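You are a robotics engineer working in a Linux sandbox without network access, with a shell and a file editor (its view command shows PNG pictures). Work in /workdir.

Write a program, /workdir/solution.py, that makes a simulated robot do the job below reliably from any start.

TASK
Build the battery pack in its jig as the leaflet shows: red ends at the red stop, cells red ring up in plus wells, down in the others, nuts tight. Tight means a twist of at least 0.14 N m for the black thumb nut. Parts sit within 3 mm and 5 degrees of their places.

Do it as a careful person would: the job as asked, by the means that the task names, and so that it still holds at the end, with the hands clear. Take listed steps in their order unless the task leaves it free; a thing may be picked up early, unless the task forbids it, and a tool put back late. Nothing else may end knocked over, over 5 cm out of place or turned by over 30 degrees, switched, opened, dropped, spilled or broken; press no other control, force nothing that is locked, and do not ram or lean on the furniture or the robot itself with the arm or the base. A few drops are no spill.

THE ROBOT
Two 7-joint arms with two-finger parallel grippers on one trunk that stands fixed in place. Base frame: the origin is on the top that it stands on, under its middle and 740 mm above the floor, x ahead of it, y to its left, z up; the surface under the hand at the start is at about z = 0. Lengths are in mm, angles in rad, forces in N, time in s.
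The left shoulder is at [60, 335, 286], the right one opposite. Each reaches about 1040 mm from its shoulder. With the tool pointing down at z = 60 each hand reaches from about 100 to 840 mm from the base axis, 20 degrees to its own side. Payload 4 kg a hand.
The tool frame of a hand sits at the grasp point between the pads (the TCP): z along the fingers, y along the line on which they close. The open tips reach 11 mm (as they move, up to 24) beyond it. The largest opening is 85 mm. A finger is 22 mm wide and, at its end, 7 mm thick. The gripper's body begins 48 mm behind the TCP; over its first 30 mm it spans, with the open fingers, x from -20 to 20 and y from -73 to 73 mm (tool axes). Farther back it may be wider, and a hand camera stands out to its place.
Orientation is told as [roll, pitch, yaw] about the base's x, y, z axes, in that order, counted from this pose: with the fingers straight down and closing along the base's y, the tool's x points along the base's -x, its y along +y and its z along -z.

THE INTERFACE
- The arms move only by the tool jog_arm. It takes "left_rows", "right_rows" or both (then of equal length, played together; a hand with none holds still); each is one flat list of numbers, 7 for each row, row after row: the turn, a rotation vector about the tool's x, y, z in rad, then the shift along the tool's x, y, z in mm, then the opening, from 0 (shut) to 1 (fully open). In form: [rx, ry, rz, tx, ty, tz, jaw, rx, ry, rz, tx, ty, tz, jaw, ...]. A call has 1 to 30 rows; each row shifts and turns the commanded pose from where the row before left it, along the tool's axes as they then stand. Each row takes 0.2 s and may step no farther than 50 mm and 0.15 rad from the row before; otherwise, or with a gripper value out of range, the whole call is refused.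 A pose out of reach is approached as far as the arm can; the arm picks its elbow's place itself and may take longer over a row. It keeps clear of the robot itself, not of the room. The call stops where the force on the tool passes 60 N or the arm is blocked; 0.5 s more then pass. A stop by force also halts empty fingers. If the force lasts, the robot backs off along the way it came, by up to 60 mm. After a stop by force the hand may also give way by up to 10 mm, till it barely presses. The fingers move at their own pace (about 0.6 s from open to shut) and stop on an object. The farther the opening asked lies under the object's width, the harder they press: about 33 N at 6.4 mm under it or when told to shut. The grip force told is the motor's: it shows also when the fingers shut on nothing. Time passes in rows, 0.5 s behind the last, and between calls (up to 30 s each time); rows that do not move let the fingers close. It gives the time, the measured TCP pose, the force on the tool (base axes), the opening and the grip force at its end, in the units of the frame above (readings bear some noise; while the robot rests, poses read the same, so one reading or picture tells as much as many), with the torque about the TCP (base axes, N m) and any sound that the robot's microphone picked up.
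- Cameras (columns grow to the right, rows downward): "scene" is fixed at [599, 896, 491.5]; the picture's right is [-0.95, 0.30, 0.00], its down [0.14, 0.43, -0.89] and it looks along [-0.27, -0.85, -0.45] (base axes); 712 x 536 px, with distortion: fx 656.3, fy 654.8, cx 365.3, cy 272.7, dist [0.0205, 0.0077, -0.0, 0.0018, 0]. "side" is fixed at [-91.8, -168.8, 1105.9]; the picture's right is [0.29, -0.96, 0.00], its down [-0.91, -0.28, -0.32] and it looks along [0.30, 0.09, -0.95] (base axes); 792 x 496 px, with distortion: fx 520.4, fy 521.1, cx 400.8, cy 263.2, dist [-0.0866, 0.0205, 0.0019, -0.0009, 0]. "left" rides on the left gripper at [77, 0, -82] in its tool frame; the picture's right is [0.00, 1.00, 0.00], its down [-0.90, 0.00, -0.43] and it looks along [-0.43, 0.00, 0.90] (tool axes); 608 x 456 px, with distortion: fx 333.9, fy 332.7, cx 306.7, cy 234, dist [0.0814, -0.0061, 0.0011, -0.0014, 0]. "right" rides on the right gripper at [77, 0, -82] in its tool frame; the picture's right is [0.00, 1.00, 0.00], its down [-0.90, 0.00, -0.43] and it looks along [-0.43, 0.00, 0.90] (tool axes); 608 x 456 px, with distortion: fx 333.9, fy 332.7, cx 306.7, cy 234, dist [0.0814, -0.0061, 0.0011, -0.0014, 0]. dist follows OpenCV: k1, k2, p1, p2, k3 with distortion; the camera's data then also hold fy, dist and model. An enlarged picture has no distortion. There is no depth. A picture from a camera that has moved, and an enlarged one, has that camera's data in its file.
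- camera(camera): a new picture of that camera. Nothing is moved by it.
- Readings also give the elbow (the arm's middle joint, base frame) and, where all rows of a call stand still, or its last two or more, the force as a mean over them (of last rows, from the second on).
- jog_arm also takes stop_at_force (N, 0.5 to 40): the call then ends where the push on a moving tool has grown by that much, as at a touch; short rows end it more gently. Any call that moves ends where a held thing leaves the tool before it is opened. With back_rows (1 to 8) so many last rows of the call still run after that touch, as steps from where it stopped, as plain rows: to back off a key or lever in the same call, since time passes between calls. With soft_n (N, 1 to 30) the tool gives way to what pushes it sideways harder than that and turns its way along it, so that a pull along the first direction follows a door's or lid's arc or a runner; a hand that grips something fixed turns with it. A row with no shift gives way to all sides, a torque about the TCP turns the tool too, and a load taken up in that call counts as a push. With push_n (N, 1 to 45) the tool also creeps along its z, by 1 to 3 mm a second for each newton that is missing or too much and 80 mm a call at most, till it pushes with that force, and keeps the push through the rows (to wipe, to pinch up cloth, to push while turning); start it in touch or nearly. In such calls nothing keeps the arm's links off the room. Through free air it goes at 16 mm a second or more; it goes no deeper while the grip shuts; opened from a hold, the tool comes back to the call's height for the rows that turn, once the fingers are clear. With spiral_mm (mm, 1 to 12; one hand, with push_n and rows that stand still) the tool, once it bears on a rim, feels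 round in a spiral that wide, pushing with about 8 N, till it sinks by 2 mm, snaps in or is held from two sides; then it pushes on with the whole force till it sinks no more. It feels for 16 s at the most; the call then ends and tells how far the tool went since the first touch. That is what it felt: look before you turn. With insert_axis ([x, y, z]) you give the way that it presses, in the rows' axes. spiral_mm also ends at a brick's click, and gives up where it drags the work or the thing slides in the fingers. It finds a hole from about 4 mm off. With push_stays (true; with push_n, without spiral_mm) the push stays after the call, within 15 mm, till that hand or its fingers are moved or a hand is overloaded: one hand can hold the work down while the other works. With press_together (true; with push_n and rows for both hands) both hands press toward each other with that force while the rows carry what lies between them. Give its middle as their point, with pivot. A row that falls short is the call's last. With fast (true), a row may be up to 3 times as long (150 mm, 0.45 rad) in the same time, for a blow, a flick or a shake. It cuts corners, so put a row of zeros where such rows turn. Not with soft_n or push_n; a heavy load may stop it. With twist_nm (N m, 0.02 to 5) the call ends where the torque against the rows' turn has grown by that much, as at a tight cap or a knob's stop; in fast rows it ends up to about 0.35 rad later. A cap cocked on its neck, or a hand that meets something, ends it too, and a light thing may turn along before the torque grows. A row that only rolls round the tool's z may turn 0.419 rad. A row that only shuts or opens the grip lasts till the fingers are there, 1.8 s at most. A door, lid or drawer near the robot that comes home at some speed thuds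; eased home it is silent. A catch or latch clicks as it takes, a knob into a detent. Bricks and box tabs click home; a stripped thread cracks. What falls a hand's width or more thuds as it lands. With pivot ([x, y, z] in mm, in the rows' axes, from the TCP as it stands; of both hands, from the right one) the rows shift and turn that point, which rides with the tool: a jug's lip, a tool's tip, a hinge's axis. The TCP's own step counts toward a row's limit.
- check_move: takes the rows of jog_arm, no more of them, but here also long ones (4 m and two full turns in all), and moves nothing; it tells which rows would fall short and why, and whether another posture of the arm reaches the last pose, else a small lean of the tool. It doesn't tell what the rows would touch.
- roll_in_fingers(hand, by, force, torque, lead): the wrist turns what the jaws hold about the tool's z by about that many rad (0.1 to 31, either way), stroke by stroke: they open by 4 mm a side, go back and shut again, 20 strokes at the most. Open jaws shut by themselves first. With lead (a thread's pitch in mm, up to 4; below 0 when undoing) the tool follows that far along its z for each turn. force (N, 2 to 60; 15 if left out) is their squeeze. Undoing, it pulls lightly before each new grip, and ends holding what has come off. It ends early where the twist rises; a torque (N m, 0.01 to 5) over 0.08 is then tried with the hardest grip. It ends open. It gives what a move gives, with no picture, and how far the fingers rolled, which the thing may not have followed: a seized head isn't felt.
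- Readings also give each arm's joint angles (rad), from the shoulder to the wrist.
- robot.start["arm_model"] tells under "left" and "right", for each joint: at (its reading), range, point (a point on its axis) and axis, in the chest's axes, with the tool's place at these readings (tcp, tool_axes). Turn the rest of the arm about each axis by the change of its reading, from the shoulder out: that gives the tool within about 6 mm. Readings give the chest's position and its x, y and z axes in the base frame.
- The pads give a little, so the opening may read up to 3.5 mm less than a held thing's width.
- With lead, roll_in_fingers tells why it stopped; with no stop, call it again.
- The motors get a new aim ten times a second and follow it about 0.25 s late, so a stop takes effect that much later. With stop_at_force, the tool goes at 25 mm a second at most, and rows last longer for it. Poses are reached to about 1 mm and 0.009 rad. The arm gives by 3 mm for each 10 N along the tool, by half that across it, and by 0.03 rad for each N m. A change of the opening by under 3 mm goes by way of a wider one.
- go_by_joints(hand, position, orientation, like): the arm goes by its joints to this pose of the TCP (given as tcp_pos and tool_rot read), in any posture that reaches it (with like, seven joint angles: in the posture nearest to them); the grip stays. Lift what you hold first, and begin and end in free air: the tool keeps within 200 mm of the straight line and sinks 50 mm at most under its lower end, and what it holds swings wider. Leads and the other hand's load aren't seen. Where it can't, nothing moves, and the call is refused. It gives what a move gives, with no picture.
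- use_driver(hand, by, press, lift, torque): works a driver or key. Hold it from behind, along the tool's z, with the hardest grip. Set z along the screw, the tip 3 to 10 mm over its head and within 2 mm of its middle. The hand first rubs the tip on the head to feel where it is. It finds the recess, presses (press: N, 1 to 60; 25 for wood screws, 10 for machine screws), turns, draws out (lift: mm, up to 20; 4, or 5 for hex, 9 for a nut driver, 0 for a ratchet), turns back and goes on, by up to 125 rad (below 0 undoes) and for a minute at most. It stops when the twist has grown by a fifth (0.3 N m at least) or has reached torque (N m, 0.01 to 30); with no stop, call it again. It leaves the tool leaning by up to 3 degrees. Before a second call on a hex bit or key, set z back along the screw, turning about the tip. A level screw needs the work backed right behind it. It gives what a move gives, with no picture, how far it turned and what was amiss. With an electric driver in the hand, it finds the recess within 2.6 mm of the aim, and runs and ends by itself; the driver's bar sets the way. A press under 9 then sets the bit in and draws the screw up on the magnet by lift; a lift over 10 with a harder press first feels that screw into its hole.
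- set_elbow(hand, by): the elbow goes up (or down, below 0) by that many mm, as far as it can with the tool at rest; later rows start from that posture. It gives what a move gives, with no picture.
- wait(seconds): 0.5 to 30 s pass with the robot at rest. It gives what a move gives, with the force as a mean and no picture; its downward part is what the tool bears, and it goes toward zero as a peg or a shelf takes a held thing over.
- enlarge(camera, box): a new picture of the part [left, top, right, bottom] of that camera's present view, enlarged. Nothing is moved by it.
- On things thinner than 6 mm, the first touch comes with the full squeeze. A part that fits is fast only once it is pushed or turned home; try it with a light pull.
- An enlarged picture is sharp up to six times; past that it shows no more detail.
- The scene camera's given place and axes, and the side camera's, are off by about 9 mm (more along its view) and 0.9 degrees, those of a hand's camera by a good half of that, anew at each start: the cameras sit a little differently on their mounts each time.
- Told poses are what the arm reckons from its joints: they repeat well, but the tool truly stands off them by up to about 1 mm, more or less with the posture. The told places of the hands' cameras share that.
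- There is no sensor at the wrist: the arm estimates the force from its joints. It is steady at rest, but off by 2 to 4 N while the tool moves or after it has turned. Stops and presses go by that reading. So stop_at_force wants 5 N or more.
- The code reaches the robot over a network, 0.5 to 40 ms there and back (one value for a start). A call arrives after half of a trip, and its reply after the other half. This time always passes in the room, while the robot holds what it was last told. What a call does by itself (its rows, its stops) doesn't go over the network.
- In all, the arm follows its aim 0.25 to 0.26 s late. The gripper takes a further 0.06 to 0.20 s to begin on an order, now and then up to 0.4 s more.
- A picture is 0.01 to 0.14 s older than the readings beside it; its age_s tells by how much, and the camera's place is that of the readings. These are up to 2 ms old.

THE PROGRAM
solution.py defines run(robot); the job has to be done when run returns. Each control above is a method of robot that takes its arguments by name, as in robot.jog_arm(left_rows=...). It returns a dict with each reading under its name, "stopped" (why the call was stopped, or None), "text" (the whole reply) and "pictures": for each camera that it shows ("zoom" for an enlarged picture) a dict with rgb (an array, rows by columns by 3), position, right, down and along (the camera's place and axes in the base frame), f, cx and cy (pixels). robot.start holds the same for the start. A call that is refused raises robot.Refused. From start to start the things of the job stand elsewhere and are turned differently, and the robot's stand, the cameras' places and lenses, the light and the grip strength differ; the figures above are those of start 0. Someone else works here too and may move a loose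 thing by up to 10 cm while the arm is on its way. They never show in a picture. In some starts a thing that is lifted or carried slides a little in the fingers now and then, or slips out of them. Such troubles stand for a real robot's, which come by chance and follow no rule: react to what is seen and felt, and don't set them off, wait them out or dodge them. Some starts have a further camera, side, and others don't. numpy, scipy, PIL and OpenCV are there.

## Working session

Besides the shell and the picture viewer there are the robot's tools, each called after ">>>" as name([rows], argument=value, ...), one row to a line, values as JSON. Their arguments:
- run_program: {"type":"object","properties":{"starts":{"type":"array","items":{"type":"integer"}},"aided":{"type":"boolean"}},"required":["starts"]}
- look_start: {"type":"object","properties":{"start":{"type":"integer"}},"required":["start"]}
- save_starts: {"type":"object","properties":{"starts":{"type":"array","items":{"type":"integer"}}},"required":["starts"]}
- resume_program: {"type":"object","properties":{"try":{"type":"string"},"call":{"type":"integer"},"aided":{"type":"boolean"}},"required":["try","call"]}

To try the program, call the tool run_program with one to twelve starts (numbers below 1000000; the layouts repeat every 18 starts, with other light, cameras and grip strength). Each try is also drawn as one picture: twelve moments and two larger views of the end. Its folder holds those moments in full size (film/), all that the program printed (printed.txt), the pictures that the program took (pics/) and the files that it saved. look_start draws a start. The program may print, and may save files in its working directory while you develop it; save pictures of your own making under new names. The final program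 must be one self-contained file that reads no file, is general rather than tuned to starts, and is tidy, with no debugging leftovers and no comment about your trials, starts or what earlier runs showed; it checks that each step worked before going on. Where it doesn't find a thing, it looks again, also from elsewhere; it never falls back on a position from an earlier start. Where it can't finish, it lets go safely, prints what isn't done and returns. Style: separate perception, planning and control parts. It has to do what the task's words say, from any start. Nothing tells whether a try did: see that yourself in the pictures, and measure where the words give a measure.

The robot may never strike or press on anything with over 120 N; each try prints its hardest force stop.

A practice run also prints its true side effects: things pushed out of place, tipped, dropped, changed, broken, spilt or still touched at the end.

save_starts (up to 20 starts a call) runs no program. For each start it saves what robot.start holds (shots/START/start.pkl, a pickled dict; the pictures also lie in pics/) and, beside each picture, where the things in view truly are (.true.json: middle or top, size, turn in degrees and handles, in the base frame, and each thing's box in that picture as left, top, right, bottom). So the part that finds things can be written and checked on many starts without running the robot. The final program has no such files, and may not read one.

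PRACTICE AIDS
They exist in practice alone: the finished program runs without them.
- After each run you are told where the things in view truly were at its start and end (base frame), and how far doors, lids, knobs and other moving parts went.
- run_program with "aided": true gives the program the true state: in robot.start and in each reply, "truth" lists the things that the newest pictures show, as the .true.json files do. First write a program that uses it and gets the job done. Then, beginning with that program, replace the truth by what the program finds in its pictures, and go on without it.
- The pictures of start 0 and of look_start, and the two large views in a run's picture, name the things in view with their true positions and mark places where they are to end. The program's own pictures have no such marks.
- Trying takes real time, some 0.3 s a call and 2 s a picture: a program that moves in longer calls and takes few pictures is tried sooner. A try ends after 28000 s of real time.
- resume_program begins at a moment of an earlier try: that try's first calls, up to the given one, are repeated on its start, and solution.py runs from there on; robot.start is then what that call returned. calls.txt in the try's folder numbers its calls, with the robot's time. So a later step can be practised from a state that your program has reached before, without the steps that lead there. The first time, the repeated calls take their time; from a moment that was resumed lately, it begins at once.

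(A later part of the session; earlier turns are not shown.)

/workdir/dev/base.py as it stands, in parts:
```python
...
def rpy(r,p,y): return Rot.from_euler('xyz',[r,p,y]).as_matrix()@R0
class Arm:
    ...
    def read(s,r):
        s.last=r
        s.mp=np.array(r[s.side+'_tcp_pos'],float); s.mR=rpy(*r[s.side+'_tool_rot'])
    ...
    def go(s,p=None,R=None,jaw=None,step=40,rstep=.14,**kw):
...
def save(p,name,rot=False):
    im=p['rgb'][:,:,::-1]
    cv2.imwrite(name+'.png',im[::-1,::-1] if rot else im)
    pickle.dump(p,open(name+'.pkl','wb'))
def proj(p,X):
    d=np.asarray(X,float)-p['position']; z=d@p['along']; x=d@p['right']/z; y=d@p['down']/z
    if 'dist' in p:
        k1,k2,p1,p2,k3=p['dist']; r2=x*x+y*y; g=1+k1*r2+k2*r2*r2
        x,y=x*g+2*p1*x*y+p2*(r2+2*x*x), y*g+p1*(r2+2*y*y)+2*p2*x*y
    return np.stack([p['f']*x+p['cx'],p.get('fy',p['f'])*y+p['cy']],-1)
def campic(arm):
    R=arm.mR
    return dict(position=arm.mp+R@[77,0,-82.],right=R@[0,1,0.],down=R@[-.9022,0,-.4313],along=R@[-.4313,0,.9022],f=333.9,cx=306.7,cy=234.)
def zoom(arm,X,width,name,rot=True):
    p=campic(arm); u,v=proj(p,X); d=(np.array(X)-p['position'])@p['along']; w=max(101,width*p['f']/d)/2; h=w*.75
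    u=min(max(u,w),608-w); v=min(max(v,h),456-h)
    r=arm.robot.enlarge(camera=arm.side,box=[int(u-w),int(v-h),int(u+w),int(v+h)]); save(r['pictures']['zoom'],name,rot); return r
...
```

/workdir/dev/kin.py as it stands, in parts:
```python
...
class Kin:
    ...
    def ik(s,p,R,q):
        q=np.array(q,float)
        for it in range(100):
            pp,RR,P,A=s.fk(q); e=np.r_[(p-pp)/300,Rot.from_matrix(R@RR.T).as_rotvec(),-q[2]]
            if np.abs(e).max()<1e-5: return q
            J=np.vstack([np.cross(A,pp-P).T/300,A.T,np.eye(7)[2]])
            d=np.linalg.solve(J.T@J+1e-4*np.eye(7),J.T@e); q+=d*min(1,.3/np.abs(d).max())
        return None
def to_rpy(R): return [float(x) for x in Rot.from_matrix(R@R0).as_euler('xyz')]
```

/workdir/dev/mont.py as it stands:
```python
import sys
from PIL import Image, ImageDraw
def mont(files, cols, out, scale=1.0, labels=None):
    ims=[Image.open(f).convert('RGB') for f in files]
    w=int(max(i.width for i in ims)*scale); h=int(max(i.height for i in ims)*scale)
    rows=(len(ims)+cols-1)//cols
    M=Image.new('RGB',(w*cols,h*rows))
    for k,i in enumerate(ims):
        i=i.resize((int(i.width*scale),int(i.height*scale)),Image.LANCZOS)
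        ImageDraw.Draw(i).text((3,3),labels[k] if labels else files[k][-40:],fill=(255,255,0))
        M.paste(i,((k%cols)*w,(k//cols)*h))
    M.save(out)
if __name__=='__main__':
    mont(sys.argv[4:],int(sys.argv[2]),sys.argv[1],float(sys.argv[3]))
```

View /workdir/tmp/m1.png

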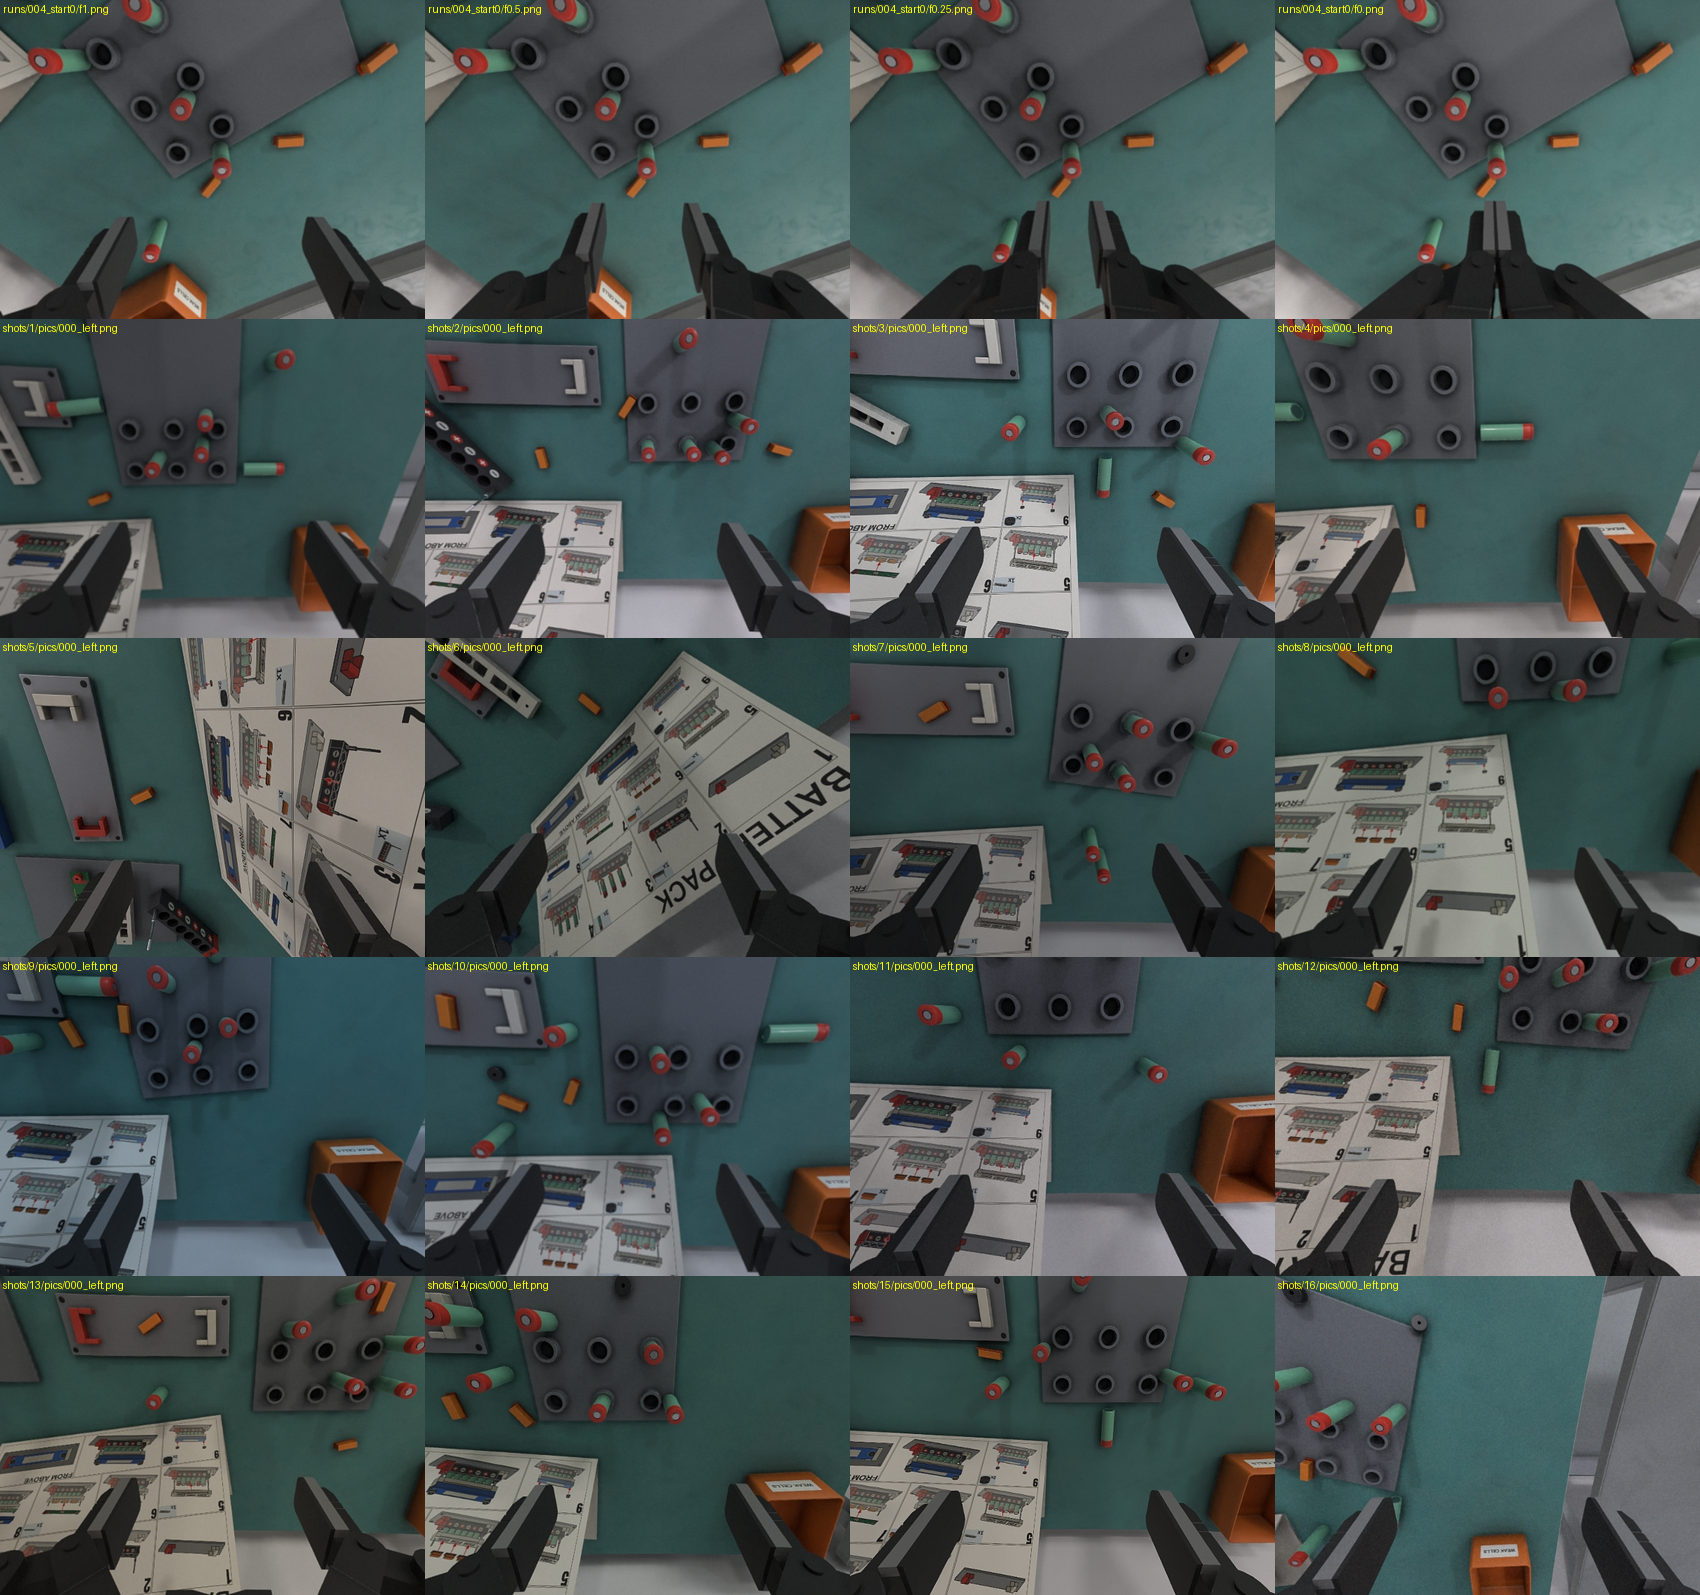

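```bash
cd /workdir
cat dev/base.py dev/kin.py > solution.py; cat >> solution.py <<'E'
np.set_printoptions(precision=3,suppress=True,linewidth=150)
def run(robot):
    A={s:Arm(robot,s) for s in ('left','right')}; K={s:Kin(robot.start,s) for s in A}
    def gj(side,p,Rm,jaw=None):
        a=A[side]; k=K[side]; p=np.array(p,float); w=p-Rm[:,2]*310-k.pt[1]; sg=-1 if side=='left' else 1
        best=None
        for q5 in (0,1.5,-1.5):
            q=k.ik(p,Rm,[sg*math.atan2(w[1],w[0]),.5,0,1.5,q5,1,0])
            if q is None: continue
            q=(q+np.pi)%(2*np.pi)-np.pi
            if best is None or abs(q[4])<abs(best[4])-.01: best=q
        try: r=robot.go_by_joints(hand=side,position=[float(x) for x in p],orientation=to_rpy(Rm),like=[float(x) for x in best])
        except robot.Refused as e: print('REFUSED',side,p,e); return False
        a.read(r); a.p=p; a.R=Rm
        if jaw is not None: a.go(jaw=jaw)
        a.read(robot.wait(seconds=.5)); return True
    def vw(side,X,dist,yaw,off,pitch=0.,roll=0.):
        R=rpy(roll,pitch,yaw); d=rpy(roll,-off,yaw)[:,2]
        return gj(side,np.array(X)-d*dist-R@[77,0,-82.],R)
    def box(side,b,name):
        p=robot.enlarge(camera=side,box=b)['pictures']['zoom']; p['reading']={k:v for k,v in A[side].last.items() if k.startswith(side+'_')}; save(p,name)
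    def fingers(side,tag):
        box(side,[0,290,221,456],f'{side}_fa{tag}'); box(side,[387,290,608,456],f'{side}_fb{tag}')
    X=np.array([355,-25,10.])
    park={'left':([380,420,320],rpy(0,0,.6)),'right':([380,-420,320],rpy(0,0,-.6))}
    for side,other,sg in (('left','right',1),('right','left',-1)):
        gj(other,*park[other])
        for k,(yaw,off,pitch,roll,dist) in enumerate([(0,.2,0,0,280),(0,.6,-.35,0,330),(.5,.2,0,0,330),(1.57,.15,0,0,340),(1.57,.5,-.3,0,360),(2.6,.2,0,0,330),(3.14,.2,0,0,280),(3.14,.1,0,.35,320)]):
            if not vw(side,X,dist,yaw*sg,off,pitch,roll): continue
            for j,s in enumerate((-1,1)):
                p=campic(A[side]); Y=X+[0,s*95,0]; u,v=proj(p,Y); w=90*334/dist; h=w*.75; u=min(max(u,w),608-w); v=min(max(v,h),456-h)
                box(side,[int(u-w),int(v-h),int(u+w),int(v+h)],f'{side}_jig{k}_{j}')
            if k in (0,3,6): fingers(side,k)
        A[side].go(jaw=0); A[side].read(robot.wait(seconds=.5)); box(side,[200,280,421,446],f'{side}_shut'); A[side].go(jaw=1)
    if abs(robot.start['pictures']['scene']['f']-656.3)>.05: return
    gj('right',*park['right'])
    # one hand seen by the other
    Rh=rpy(0,-1.25,1.57); gj('right',np.array([380,-150,330])-Rh@[77,0,-82.],Rh)
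    for k,(yaw,jaw) in enumerate([(1.57,1),(1.57,.45),(1.57,0),(3.14,0)]):
        gj('left',[380,250,200],rpy(0,0,yaw),jaw); box('right',[150,60,460,292],f'hand{k}'); box('right',[230,20,390,140],f'handz{k}'); print(k,A['left'].mp,A['left'].last['left_tool_rot'],A['left'].last['left_gripper_width'])
    gj('left',*park['left'],1); gj('right',*park['right'])
    for k,(X,dist,yaw,off,pitch,w) in enumerate([([192,28,6],230,2.3,.1,0,50),([192,28,6],260,2.3,.9,-.6,50),([0,0,100],420,2.6,.9,-.6,420),([60,335,120],600,2.0,1.0,-.6,420),([291,-301,15],330,2.9,1.15,-.8,230),([148,-220,10],400,3.04,1.0,-.7,100)]):
        if vw('right',X,dist,yaw,off,pitch): zoom(A['right'],X,w,f'misc{k}')
    gj('right',*park['right'])
    for k,(X,dist,yaw,off,pitch,w) in enumerate([([360,270,10],380,1.57,.1,0,420),([440,280,10],300,.9,.7,-.4,220),([690,560,40],420,.6,.7,-.4,250),([665,-18,133],620,-1.0,1.15,-.7,500)]):
        if vw('left',X,dist,yaw,off,pitch): zoom(A['left'],X,w,f'miscl{k}')
E
```

```text
(no output)
```

>>> run_program(starts=[0,18,36,54])

```text
start 0: the program ran to its end; ended at 228 s after 149 calls; force stops 0; side effects: none; picture: runs/005_start0/film.png
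truly, at the start (base frame, mm): cell case middle [502.0, -379.0, 58.0], turned -161.0 degrees; white cell frame middle [473.0, -58.0, 9.0], turned 77.0 degrees; green balance board middle [291.0, -301.0, 23.0], turned 78.0 degrees; blue pack cover middle [148.0, -220.0, 14.0], turned 174.0 degrees; red-ringed cell middle [415.0, 370.0, 41.0], turned -109.0 degrees; red-ringed cell middle [415.0, 289.0, 41.0], turned 49.0 degrees; red-ringed cell middle [395.0, 200.0, 41.0], turned -90.0 degrees; red-ringed cell middle [570.0, 433.0, 35.0], turned -140.0 degrees; red-ringed cell middle [489.0, 116.0, 35.0], turned 41.0 degrees; red-ringed cell middle [494.0, 190.0, 41.0], turned 39.0 degrees; orange cell link middle [205.0, 372.0, 10.0], turned 6.0 degrees; orange cell link middle [329.0, 411.0, 7.0], turned -28.0 degrees; orange cell link middle [459.0, 414.0, 7.0], turned -158.0 degrees; black thumb nut middle [140.0, 175.0, 6.0], turned -28.0 degrees; black thumb nut middle [192.0, 28.0, 6.0], turned 50.0 degrees; leaflet middle [665.0, -18.0, 133.0], turned -81.0 degrees
truly, at the end (base frame, mm): cell case middle [502.0, -379.0, 58.0], turned -161.0 degrees; white cell frame middle [473.0, -58.0, 9.0], turned 77.0 degrees; green balance board middle [291.0, -301.0, 23.0], turned 78.0 degrees; blue pack cover middle [148.0, -220.0, 14.0], turned 174.0 degrees; red-ringed cell middle [415.0, 370.0, 41.0], turned -109.0 degrees; red-ringed cell middle [415.0, 289.0, 41.0], turned 49.0 degrees; red-ringed cell middle [395.0, 200.0, 41.0], turned -90.0 degrees; red-ringed cell middle [570.0, 433.0, 35.0], turned -140.0 degrees; red-ringed cell middle [489.0, 116.0, 35.0], turned 41.0 degrees; red-ringed cell middle [494.0, 190.0, 41.0], turned 39.0 degrees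; orange cell link middle [205.0, 372.0, 10.0], turned 6.0 degrees; orange cell link middle [329.0, 411.0, 7.0], turned -28.0 degrees; orange cell link middle [459.0, 414.0, 7.0], turned -158.0 degrees; black thumb nut middle [140.0, 175.0, 6.0], turned -28.0 degrees; black thumb nut middle [192.0, 28.0, 6.0], turned 50.0 degrees; pack parts holder middle [324.0, -308.0, 9.0], turned -102.0 degrees
0 [379.8 250.2 200.1] [0.002, 0.0, 1.569] 85.2
1 [379.8 250.2 200.1] [0.002, 0.0, 1.569] 38.8
2 [379.8 250.2 200. ] [0.002, 0.0, 1.569] 0.0
3 [380.1 250.  200. ] [0.0, 0.002, 3.142] 0.0

start 18: the program ran to its end; ended at 85 s after 88 calls; force stops 0; side effects: none; picture: runs/005_start18/film.png
truly, at the start (base frame, mm): cell case middle [502.0, -379.0, 58.0], turned -161.0 degrees; white cell frame middle [473.0, -58.0, 9.0], turned 77.0 degrees; green balance board middle [291.0, -301.0, 23.0], turned 78.0 degrees; blue pack cover middle [148.0, -220.0, 14.0], turned 174.0 degrees; red-ringed cell middle [415.0, 370.0, 41.0], turned -109.0 degrees; red-ringed cell middle [415.0, 289.0, 41.0], turned 49.0 degrees; red-ringed cell middle [395.0, 200.0, 41.0], turned -90.0 degrees; red-ringed cell middle [570.0, 433.0, 35.0], turned -140.0 degrees; red-ringed cell middle [489.0, 116.0, 35.0], turned 41.0 degrees; red-ringed cell middle [494.0, 190.0, 41.0], turned 39.0 degrees; orange cell link middle [205.0, 372.0, 10.0], turned 6.0 degrees; orange cell link middle [329.0, 411.0, 7.0], turned -28.0 degrees; orange cell link middle [459.0, 414.0, 7.0], turned -158.0 degrees; black thumb nut middle [140.0, 175.0, 6.0], turned -28.0 degrees; black thumb nut middle [192.0, 28.0, 6.0], turned 50.0 degrees; cell holder middle [360.0, 270.0, 11.0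], turned -90.0 degrees
truly, at the end (base frame, mm): cell case middle [502.0, -379.0, 58.0], turned -161.0 degrees; white cell frame middle [473.0, -58.0, 9.0], turned 77.0 degrees; green balance board middle [291.0, -301.0, 23.0], turned 78.0 degrees; blue pack cover middle [148.0, -220.0, 14.0], turned 174.0 degrees; red-ringed cell middle [415.0, 370.0, 41.0], turned -109.0 degrees; red-ringed cell middle [415.0, 289.0, 41.0], turned 49.0 degrees; red-ringed cell middle [395.0, 200.0, 41.0], turned -90.0 degrees; red-ringed cell middle [570.0, 433.0, 35.0], turned -140.0 degrees; red-ringed cell middle [489.0, 116.0, 35.0], turned 41.0 degrees; red-ringed cell middle [494.0, 190.0, 41.0], turned 39.0 degrees; orange cell link middle [205.0, 372.0, 10.0], turned 6.0 degrees; orange cell link middle [329.0, 411.0, 7.0], turned -28.0 degrees; orange cell link middle [459.0, 414.0, 7.0], turned -158.0 degrees; black thumb nut middle [140.0, 175.0, 6.0], turned -28.0 degrees; black thumb nut middle [192.0, 28.0, 6.0], turned 50.0 degrees; cell holder middle [360.0, 270.0, 11.0], turned -90.0 degrees

start 36: the program ran to its end; ended at 85 s after 88 calls; force stops 0; side effects: none; picture: runs/005_start36/film.png
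truly, at the start (base frame, mm): cell case middle [502.0, -379.0, 58.0], turned -161.0 degrees; white cell frame middle [473.0, -58.0, 9.0], turned 77.0 degrees; green balance board middle [291.0, -301.0, 23.0], turned 78.0 degrees; blue pack cover middle [148.0, -220.0, 14.0], turned 174.0 degrees; red-ringed cell middle [415.0, 370.0, 41.0], turned -109.0 degrees; red-ringed cell middle [415.0, 289.0, 41.0], turned 49.0 degrees; red-ringed cell middle [395.0, 200.0, 41.0], turned -90.0 degrees; red-ringed cell middle [570.0, 433.0, 35.0], turned -140.0 degrees; red-ringed cell middle [489.0, 116.0, 35.0], turned 41.0 degrees; red-ringed cell middle [494.0, 190.0, 41.0], turned 39.0 degrees; orange cell link middle [205.0, 372.0, 10.0], turned 6.0 degrees; orange cell link middle [329.0, 411.0, 7.0], turned -28.0 degrees; orange cell link middle [459.0, 414.0, 7.0], turned -158.0 degrees; black thumb nut middle [140.0, 175.0, 6.0], turned -28.0 degrees; black thumb nut middle [192.0, 28.0, 6.0], turned 50.0 degrees; leaflet middle [665.0, -18.0, 133.0], turned -81.0 degrees
truly, at the end (base frame, mm): cell case middle [502.0, -379.0, 58.0], turned -161.0 degrees; white cell frame middle [473.0, -58.0, 9.0], turned 77.0 degrees; green balance board middle [291.0, -301.0, 23.0], turned 78.0 degrees; blue pack cover middle [148.0, -220.0, 14.0], turned 174.0 degrees; red-ringed cell middle [415.0, 370.0, 41.0], turned -109.0 degrees; red-ringed cell middle [415.0, 289.0, 41.0], turned 49.0 degrees; red-ringed cell middle [395.0, 200.0, 41.0], turned -90.0 degrees; red-ringed cell middle [570.0, 433.0, 35.0], turned -140.0 degrees; red-ringed cell middle [489.0, 116.0, 35.0], turned 41.0 degrees; red-ringed cell middle [494.0, 190.0, 41.0], turned 39.0 degrees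; orange cell link middle [205.0, 372.0, 10.0], turned 6.0 degrees; orange cell link middle [329.0, 411.0, 7.0], turned -28.0 degrees; orange cell link middle [459.0, 414.0, 7.0], turned -158.0 degrees; black thumb nut middle [140.0, 175.0, 6.0], turned -28.0 degrees; black thumb nut middle [192.0, 28.0, 6.0], turned 50.0 degrees; cell holder middle [360.0, 270.0, 11.0], turned -90.0 degrees

start 54: the program ran to its end; ended at 85 s after 88 calls; force stops 0; side effects: none; picture: runs/005_start54/film.png
truly, at the start (base frame, mm): cell case middle [502.0, -379.0, 58.0], turned -161.0 degrees; white cell frame middle [473.0, -58.0, 9.0], turned 77.0 degrees; green balance board middle [291.0, -301.0, 23.0], turned 78.0 degrees; blue pack cover middle [148.0, -220.0, 14.0], turned 174.0 degrees; red-ringed cell middle [415.0, 370.0, 41.0], turned -109.0 degrees; red-ringed cell middle [415.0, 289.0, 41.0], turned 49.0 degrees; red-ringed cell middle [395.0, 200.0, 41.0], turned -90.0 degrees; red-ringed cell middle [570.0, 433.0, 35.0], turned -140.0 degrees; red-ringed cell middle [489.0, 116.0, 35.0], turned 41.0 degrees; red-ringed cell middle [494.0, 190.0, 41.0], turned 39.0 degrees; orange cell link middle [205.0, 372.0, 10.0], turned 6.0 degrees; orange cell link middle [329.0, 411.0, 7.0], turned -28.0 degrees; orange cell link middle [459.0, 414.0, 7.0], turned -158.0 degrees; black thumb nut middle [140.0, 175.0, 6.0], turned -28.0 degrees; black thumb nut middle [192.0, 28.0, 6.0], turned 50.0 degrees; cell holder middle [360.0, 270.0, 11.0], turned -90.0 degrees
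truly, at the end (base frame, mm): cell case middle [502.0, -379.0, 58.0], turned -161.0 degrees; white cell frame middle [473.0, -58.0, 9.0], turned 77.0 degrees; green balance board middle [291.0, -301.0, 23.0], turned 78.0 degrees; blue pack cover middle [148.0, -220.0, 14.0], turned 174.0 degrees; red-ringed cell middle [415.0, 370.0, 41.0], turned -109.0 degrees; red-ringed cell middle [415.0, 289.0, 41.0], turned 49.0 degrees; red-ringed cell middle [395.0, 200.0, 41.0], turned -90.0 degrees; red-ringed cell middle [570.0, 433.0, 35.0], turned -140.0 degrees; red-ringed cell middle [489.0, 116.0, 35.0], turned 41.0 degrees; red-ringed cell middle [494.0, 190.0, 41.0], turned 39.0 degrees; orange cell link middle [205.0, 372.0, 10.0], turned 6.0 degrees; orange cell link middle [329.0, 411.0, 7.0], turned -28.0 degrees; orange cell link middle [459.0, 414.0, 7.0], turned -158.0 degrees; black thumb nut middle [140.0, 175.0, 6.0], turned -28.0 degrees; black thumb nut middle [192.0, 28.0, 6.0], turned 50.0 degrees; cell holder middle [360.0, 270.0, 11.0], turned -90.0 degrees
```

```bash
cd /workdir; ls runs; cat runs/005*/printed.txt; ls -l --time-style=full-iso runs/00[5-8]*/left_fa0.png runs/00[5-8]*/film.png
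```

```text
002_start0
003_start0
004_start0
005_start0
005_start18
005_start36
005_start54
0 [379.8 250.2 200.1] [0.002, 0.0, 1.569] 85.2
1 [379.8 250.2 200.1] [0.002, 0.0, 1.569] 38.8
2 [379.8 250.2 200. ] [0.002, 0.0, 1.569] 0.0
3 [380.1 250.  200. ] [0.0, 0.002, 3.142] 0.0
-rw-r--r-- 1 agent agent 1161758 1970-01-01 00:00:00.000000000 +0000 runs/005_start0/film.png
-rw-r--r-- 1 agent agent  280945 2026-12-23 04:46:03.535147664 +0000 runs/005_start0/left_fa0.png
-rw-r--r-- 1 agent agent 1038743 1970-01-01 00:00:00.000000000 +0000 runs/005_start18/film.png
-rw-r--r-- 1 agent agent  241613 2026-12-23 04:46:04.251147632 +0000 runs/005_start18/left_fa0.png
-rw-r--r-- 1 agent agent 1106011 1970-01-01 00:00:00.000000000 +0000 runs/005_start36/film.png
-rw-r--r-- 1 agent agent  239387 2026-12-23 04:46:06.239147542 +0000 runs/005_start36/left_fa0.png
-rw-r--r-- 1 agent agent 1160504 1970-01-01 00:00:00.000000000 +0000 runs/005_start54/film.png
-rw-r--r-- 1 agent agent  386393 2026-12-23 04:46:03.067147685 +0000 runs/005_start54/left_fa0.png
```

```bash
cd /workdir/runs/005_start0; python3 - <<'E'
import cv2,glob,numpy as np
for f in glob.glob('*.png'):
    if f=='film.png': continue
    im=cv2.imread(f); cv2.imwrite('/workdir/tmp/g_'+f,(255*(im/255.)**.7).astype(np.uint8))
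E
cd ../../tmp; python3 ../dev/mont.py m1.png 3 1 g_hand0.png g_hand2.png g_hand3.png g_handz0.png g_handz1.png g_handz3.png g_right_fa0.png g_right_fb0.png g_right_shut.png;  python3 ../dev/mont.py m2.png 4 .8 g_misc*.png
```

```text
(no output)
```

View /workdir/tmp/m1.png

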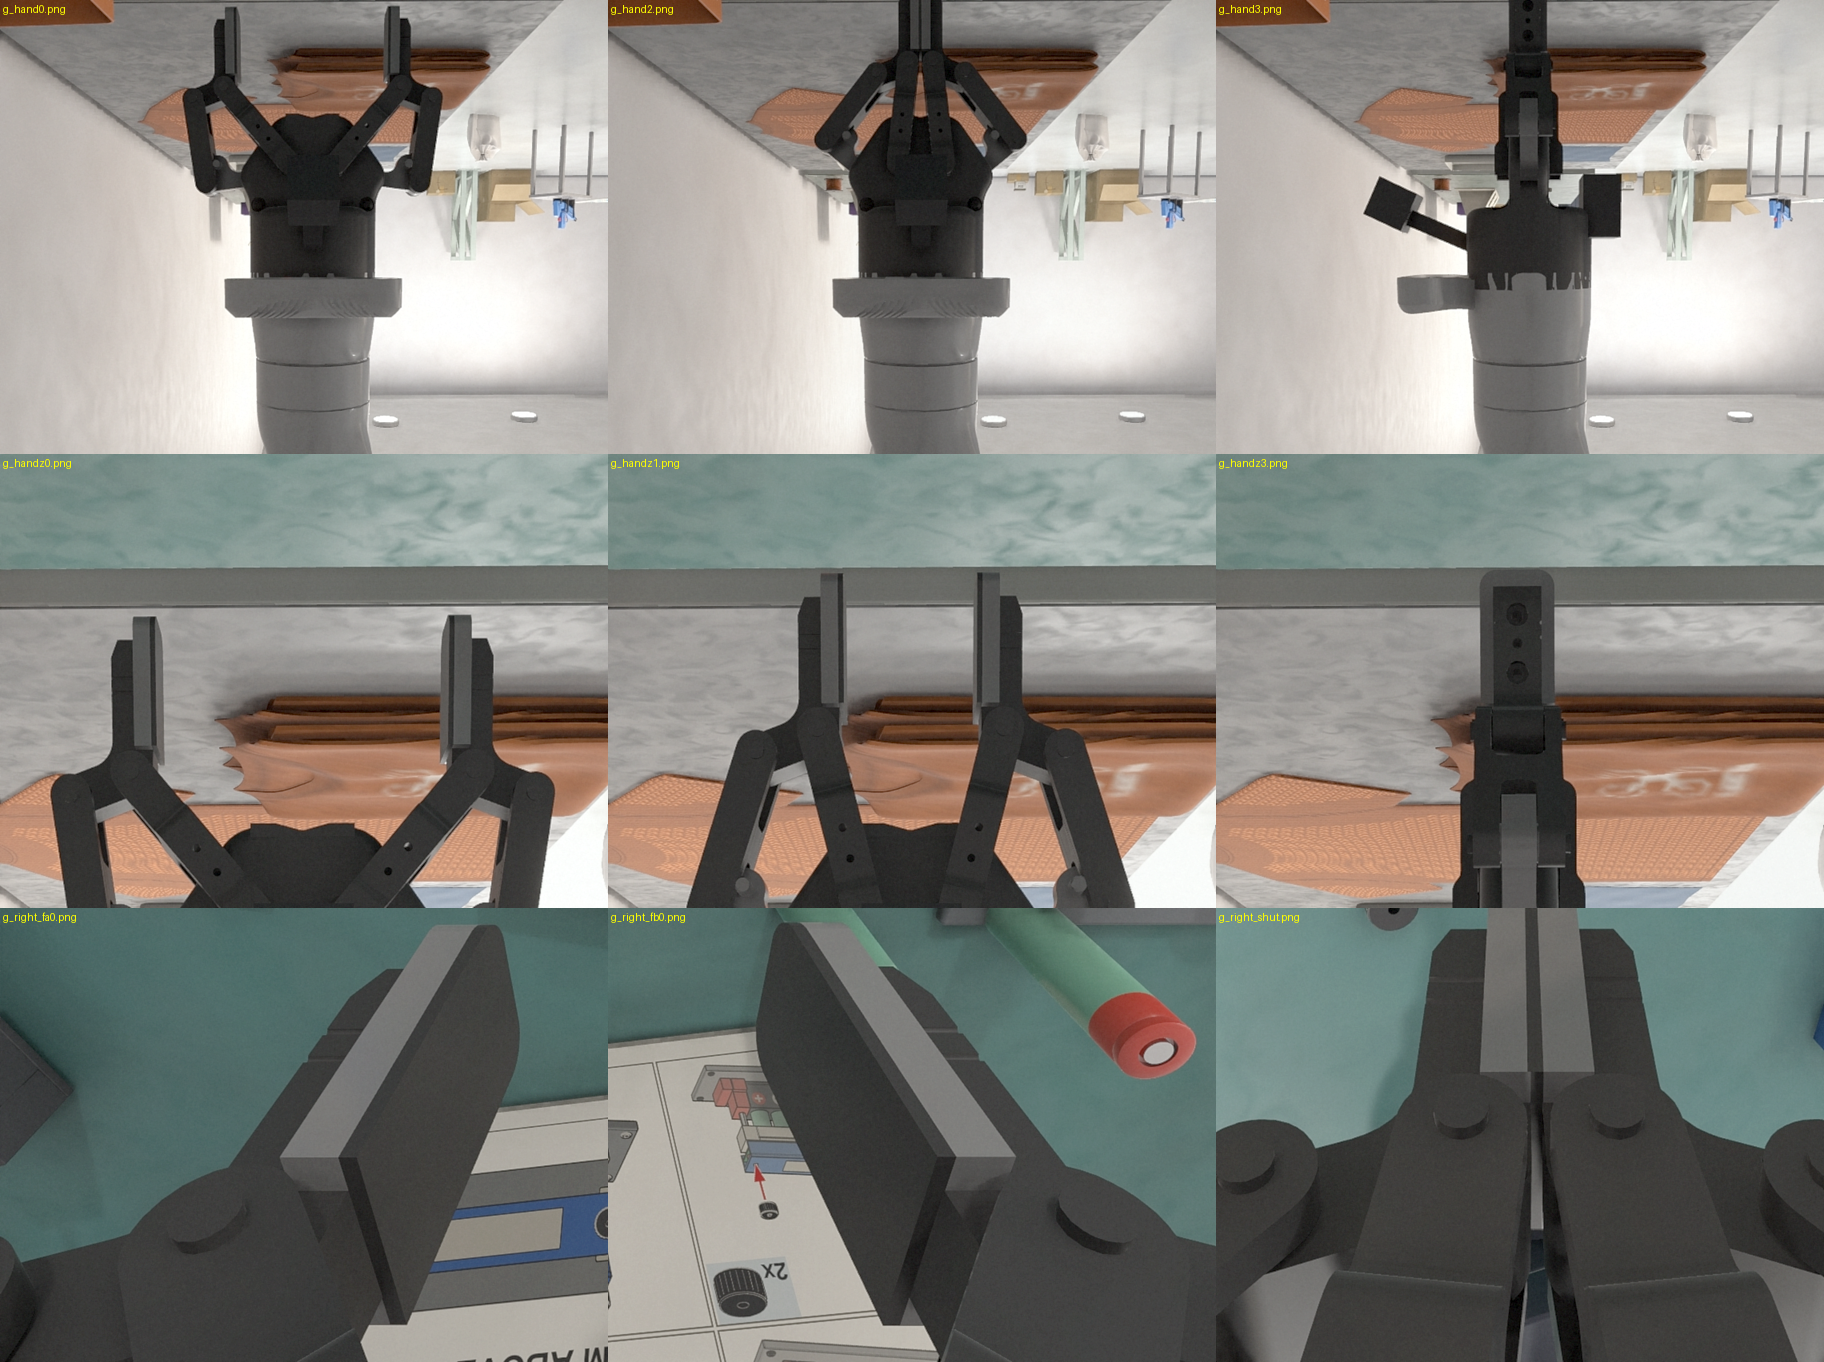

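View /workdir/tmp/m2.png

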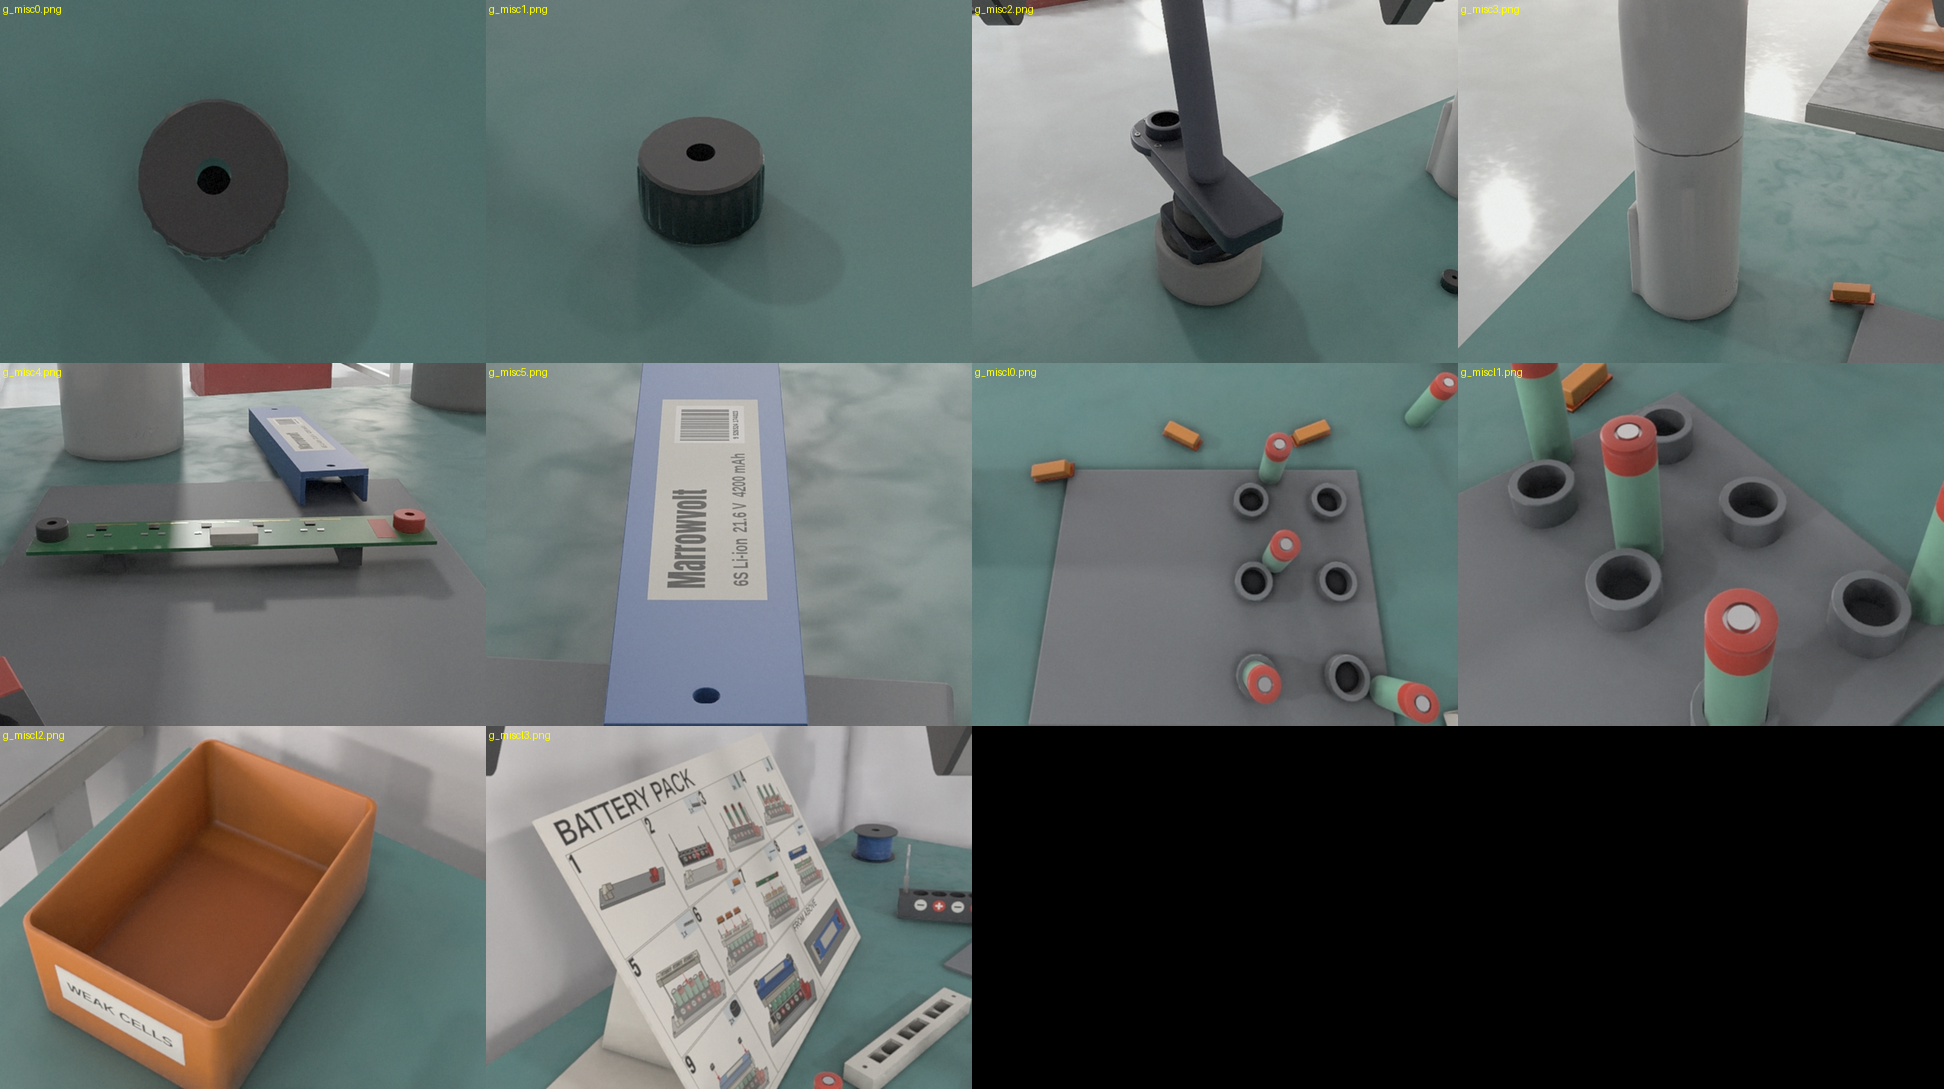

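```bash
cd /workdir; cat > dev/calib0.py <<'E'
import pickle,glob,numpy as np,cv2,sys
from scipy.optimize import least_squares
from scipy.spatial.transform import Rotation as Rot
np.set_printoptions(precision=3,suppress=True,linewidth=150)
def cam(p,m):
    R=np.c_[p['right'],p['down'],p['along']]; R=Rot.from_matrix(R).as_matrix()
    return p['position']+R@m[:3], R@Rot.from_rotvec(m[3:]/1000).as_matrix()
def pr(p,m,X):
    c,R=cam(p,m); d=(X-c)@R
    return p['f']*d[...,:2]/d[...,2:]+[p['cx'],p['cy']]
S0=np.array([[355+a*37,-25+b*117,8.5] for a in(-1,1) for b in(-1,1)])
out={}
for st in (0,18,36,54):
  obs=[]
  for si,side in enumerate(('left','right')):
    for f in sorted(glob.glob(f'runs/005_start{st}/{side}_jig*.pkl')):
        p=pickle.load(open(f,'rb')); g=cv2.GaussianBlur(p['rgb'].astype(np.float32).mean(2),(0,0),1.2)
        sc=p['f']/np.linalg.norm(p['position']-S0.mean(0)); k=int(sc*12)|1
        cl=cv2.morphologyEx(g,cv2.MORPH_CLOSE,cv2.getStructuringElement(cv2.MORPH_ELLIPSE,(k,k)))
        n,lab,stt,cen=cv2.connectedComponentsWithStats((g/cl<.68).astype(np.uint8))
        for i in range(1,n):
            a=stt[i,4]/sc**2; x,y,w,h=stt[i,:4]
            if not(30<a<90 and stt[i,4]/(w*h)>.68 and .6<w/h<1.6 and x>1 and y>1 and x+w<606 and y+h<450): continue
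            d=np.linalg.norm(pr(p,np.zeros(6),S0)-cen[i],axis=1)/sc
            if d.min()<18: obs.append((si,p,d.argmin(),cen[i],sc,f[-9:-6]))
  def res(x):
    S=x[12:].reshape(4,3)
    return np.concatenate([(pr(p,x[si*6:si*6+6],S[j])-u)/sc for si,p,j,u,sc,_ in obs])
  r=least_squares(res,np.r_[np.zeros(12),S0.ravel()],loss='soft_l1',f_scale=.5)
  S=r.x[12:].reshape(4,3); print(st,len(obs),'rms',res(r.x).std().round(2),r.x[:6],r.x[6:12],'\n',S.mean(0),np.linalg.norm(S[0]-S[1]),np.linalg.norm(S[2]-S[3]),np.linalg.norm(S[0]-S[2]),S[:,2])
  e=res(r.x).reshape(-1,2)
  for si in (0,1): print([ (v,tuple(np.mean([e[i] for i,o in enumerate(obs) if o[0]==si and o[5]==v],0).round(1).tolist())) for v in sorted({o[5] for o in obs if o[0]==si})])
  out[st]=r.x
pickle.dump(out,open('tmp/calib0.pkl','wb'))
p=obs[0][1]; print(p['reading'],p['position'],p['right'],p['down'],p['along'],p['f'],p['cx'],p['cy'])
E
python3 dev/calib0.py; cat runs/005_start0/pics/010_zoom.json
```

```text
0 21 rms 0.08 [-3.447 -2.278 -6.275  8.238  5.542  3.282] [-3.268  2.939 -4.017  5.834 -5.973 10.187] 
 [360.3    -8.378   7.831] 242.1428391517759 243.839200270336 68.2624782373188 [9.613 7.693 9.723 4.295]
[('ig0', (0.1, 0.0)), ('ig1', (0.0, -0.1)), ('ig6', (-0.0, -0.0)), ('ig7', (-0.0, 0.0))]
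[('ig0', (0.2, 0.0)), ('ig1', (0.0, 0.1)), ('ig2', (-0.3, -0.0)), ('ig3', (-0.1, -0.0)), ('ig5', (0.1, 0.1)), ('ig6', (-0.0, -0.0)), ('ig7', (0.0, -0.1))]
18 35 rms 0.26 [ 2.143  1.338 -8.679  6.428 -1.347  1.645] [ 0.29   1.729 -8.809 -2.817 -1.799  5.486] 
 [360.374 -10.628   9.361] 241.02122208638855 241.18117243534678 68.09486699708542 [9.605 9.373 9.019 9.447]
[('ig0', (-0.2, 0.4)), ('ig1', (-0.1, 0.3)), ('ig2', (-0.3, 0.2)), ('ig3', (-0.0, 0.1)), ('ig5', (0.2, -0.2)), ('ig6', (0.2, -0.5)), ('ig7', (0.2, -0.4))]
[('ig0', (0.4, -0.2)), ('ig1', (0.1, -0.2)), ('ig2', (0.1, -0.2)), ('ig3', (-0.4, -0.1)), ('ig5', (-0.2, 0.2)), ('ig6', (-0.1, 0.2)), ('ig7', (-0.2, 0.3))]
36 29 rms 0.15 [ 8.232 -1.709  2.935 -8.355 -3.846 -1.455] [-2.214  4.123 -8.297  1.955 -6.389  2.405] 
 [360.003  -9.849   9.502] 241.06781825044567 241.1402238804475 68.0401792832046 [ 9.929  9.135 10.301  8.645]
[('ig0', (0.1, 0.0)), ('ig1', (-0.1, -0.0)), ('ig2', (0.1, 0.1)), ('ig3', (-0.2, 0.1)), ('ig6', (-0.3, 0.0)), ('ig7', (-0.1, -0.2))]
[('ig1', (-0.2, 0.1)), ('ig2', (-0.2, -0.2)), ('ig3', (-0.3, 0.1)), ('ig5', (0.1, -0.0)), ('ig6', (0.1, 0.1)), ('ig7', (0.1, -0.1))]
54 32 rms 0.54 [ -0.539  -1.858 -11.666   5.992   4.421 -11.491] [ -1.051   0.537 -14.055   0.348   8.965 -13.117] 
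 [359.657 -10.05    8.878] 241.40189573553093 242.50851053875596 68.53497693317416 [9.423 9.431 8.202 8.454]
[('ig0', (-0.7, 0.8)), ('ig1', (-0.7, 0.9)), ('ig2', (-0.3, 0.5)), ('ig3', (-0.3, 0.2)), ('ig5', (0.2, -0.1)), ('ig6', (0.6, -0.5)), ('ig7', (0.5, -1.3))]
[('ig0', (0.3, -0.2)), ('ig1', (0.6, -0.3)), ('ig2', (0.0, -0.1)), ('ig3', (-0.1, -0.1)), ('ig5', (-0.2, 0.1)), ('ig6', (-0.2, 0.2)), ('ig7', (-0.4, 0.6))]
{'left_tcp_pos': [376.7, -24.9, 202.2], 'left_tool_rot': [0.004, 0.005, 0.004], 'left_force': [-0.8, 0.1, 1.2], 'left_mean force': [-0.39, 0.47, 1.13], 'left_moment': [0.09, 0.0, 0.03], 'left_gripper_width': 85.2, 'left_gripper_force': 0.0, 'left_joint angles': [0.85, 0.492, 0.017, 1.559, -0.01, 1.098, 2.309], 'left_elbow': [194.9, 183.9, 657.1]} [300.5 -25.5 284.3] [-0.002  1.     0.005] [ 0.905 -0.001  0.424] [ 0.424  0.005 -0.905] 955.8 630.5 463.0cat: runs/005_start0/pics/010_zoom.json: No such file or directory
```

>>> save_starts(starts=[18,19,20,21,22,23,24,25,26,27,28,29,30,31,32,33,34,35,36,37])

```text
shots/18: start.pkl, pics/000_scene.true.json, pics/000_right.true.json, pics/000_left.true.json, pics/000_side.true.json
shots/19: start.pkl, pics/000_scene.true.json, pics/000_right.true.json, pics/000_left.true.json, pics/000_side.true.json
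shots/20: start.pkl, pics/000_scene.true.json, pics/000_right.true.json, pics/000_left.true.json, pics/000_side.true.json
shots/21: start.pkl, pics/000_scene.true.json, pics/000_right.true.json, pics/000_left.true.json, pics/000_side.true.json
shots/22: start.pkl, pics/000_scene.true.json, pics/000_right.true.json, pics/000_left.true.json, pics/000_side.true.json
shots/23: start.pkl, pics/000_scene.true.json, pics/000_right.true.json, pics/000_left.true.json, pics/000_side.true.json
shots/24: start.pkl, pics/000_scene.true.json, pics/000_right.true.json, pics/000_left.true.json, pics/000_side.true.json
shots/25: start.pkl, pics/000_scene.true.json, pics/000_right.true.json, pics/000_left.true.json, pics/000_side.true.json
shots/26: start.pkl, pics/000_scene.true.json, pics/000_right.true.json, pics/000_left.true.json, pics/000_side.true.json
shots/27: start.pkl, pics/000_scene.true.json, pics/000_right.true.json, pics/000_left.true.json, pics/000_side.true.json
shots/28: start.pkl, pics/000_scene.true.json, pics/000_right.true.json, pics/000_left.true.json, pics/000_side.true.json
shots/29: start.pkl, pics/000_scene.true.json, pics/000_right.true.json, pics/000_left.true.json, pics/000_side.true.json
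shots/30: start.pkl, pics/000_scene.true.json, pics/000_right.true.json, pics/000_left.true.json, pics/000_side.true.json
shots/31: start.pkl, pics/000_scene.true.json, pics/000_right.true.json, pics/000_left.true.json, pics/000_side.true.json
shots/32: start.pkl, pics/000_scene.true.json, pics/000_right.true.json, pics/000_left.true.json, pics/000_side.true.json
shots/33: start.pkl, pics/000_scene.true.json, pics/000_right.true.json, pics/000_left.true.json, pics/000_side.true.json
shots/34: start.pkl, pics/000_scene.true.json, pics/000_right.true.json, pics/000_left.true.json, pics/000_side.true.json
shots/35: start.pkl, pics/000_scene.true.json, pics/000_right.true.json, pics/000_left.true.json, pics/000_side.true.json
shots/36: start.pkl, pics/000_scene.true.json, pics/000_right.true.json, pics/000_left.true.json, pics/000_side.true.json
shots/37: start.pkl, pics/000_scene.true.json, pics/000_right.true.json, pics/000_left.true.json, pics/000_side.true.json
```

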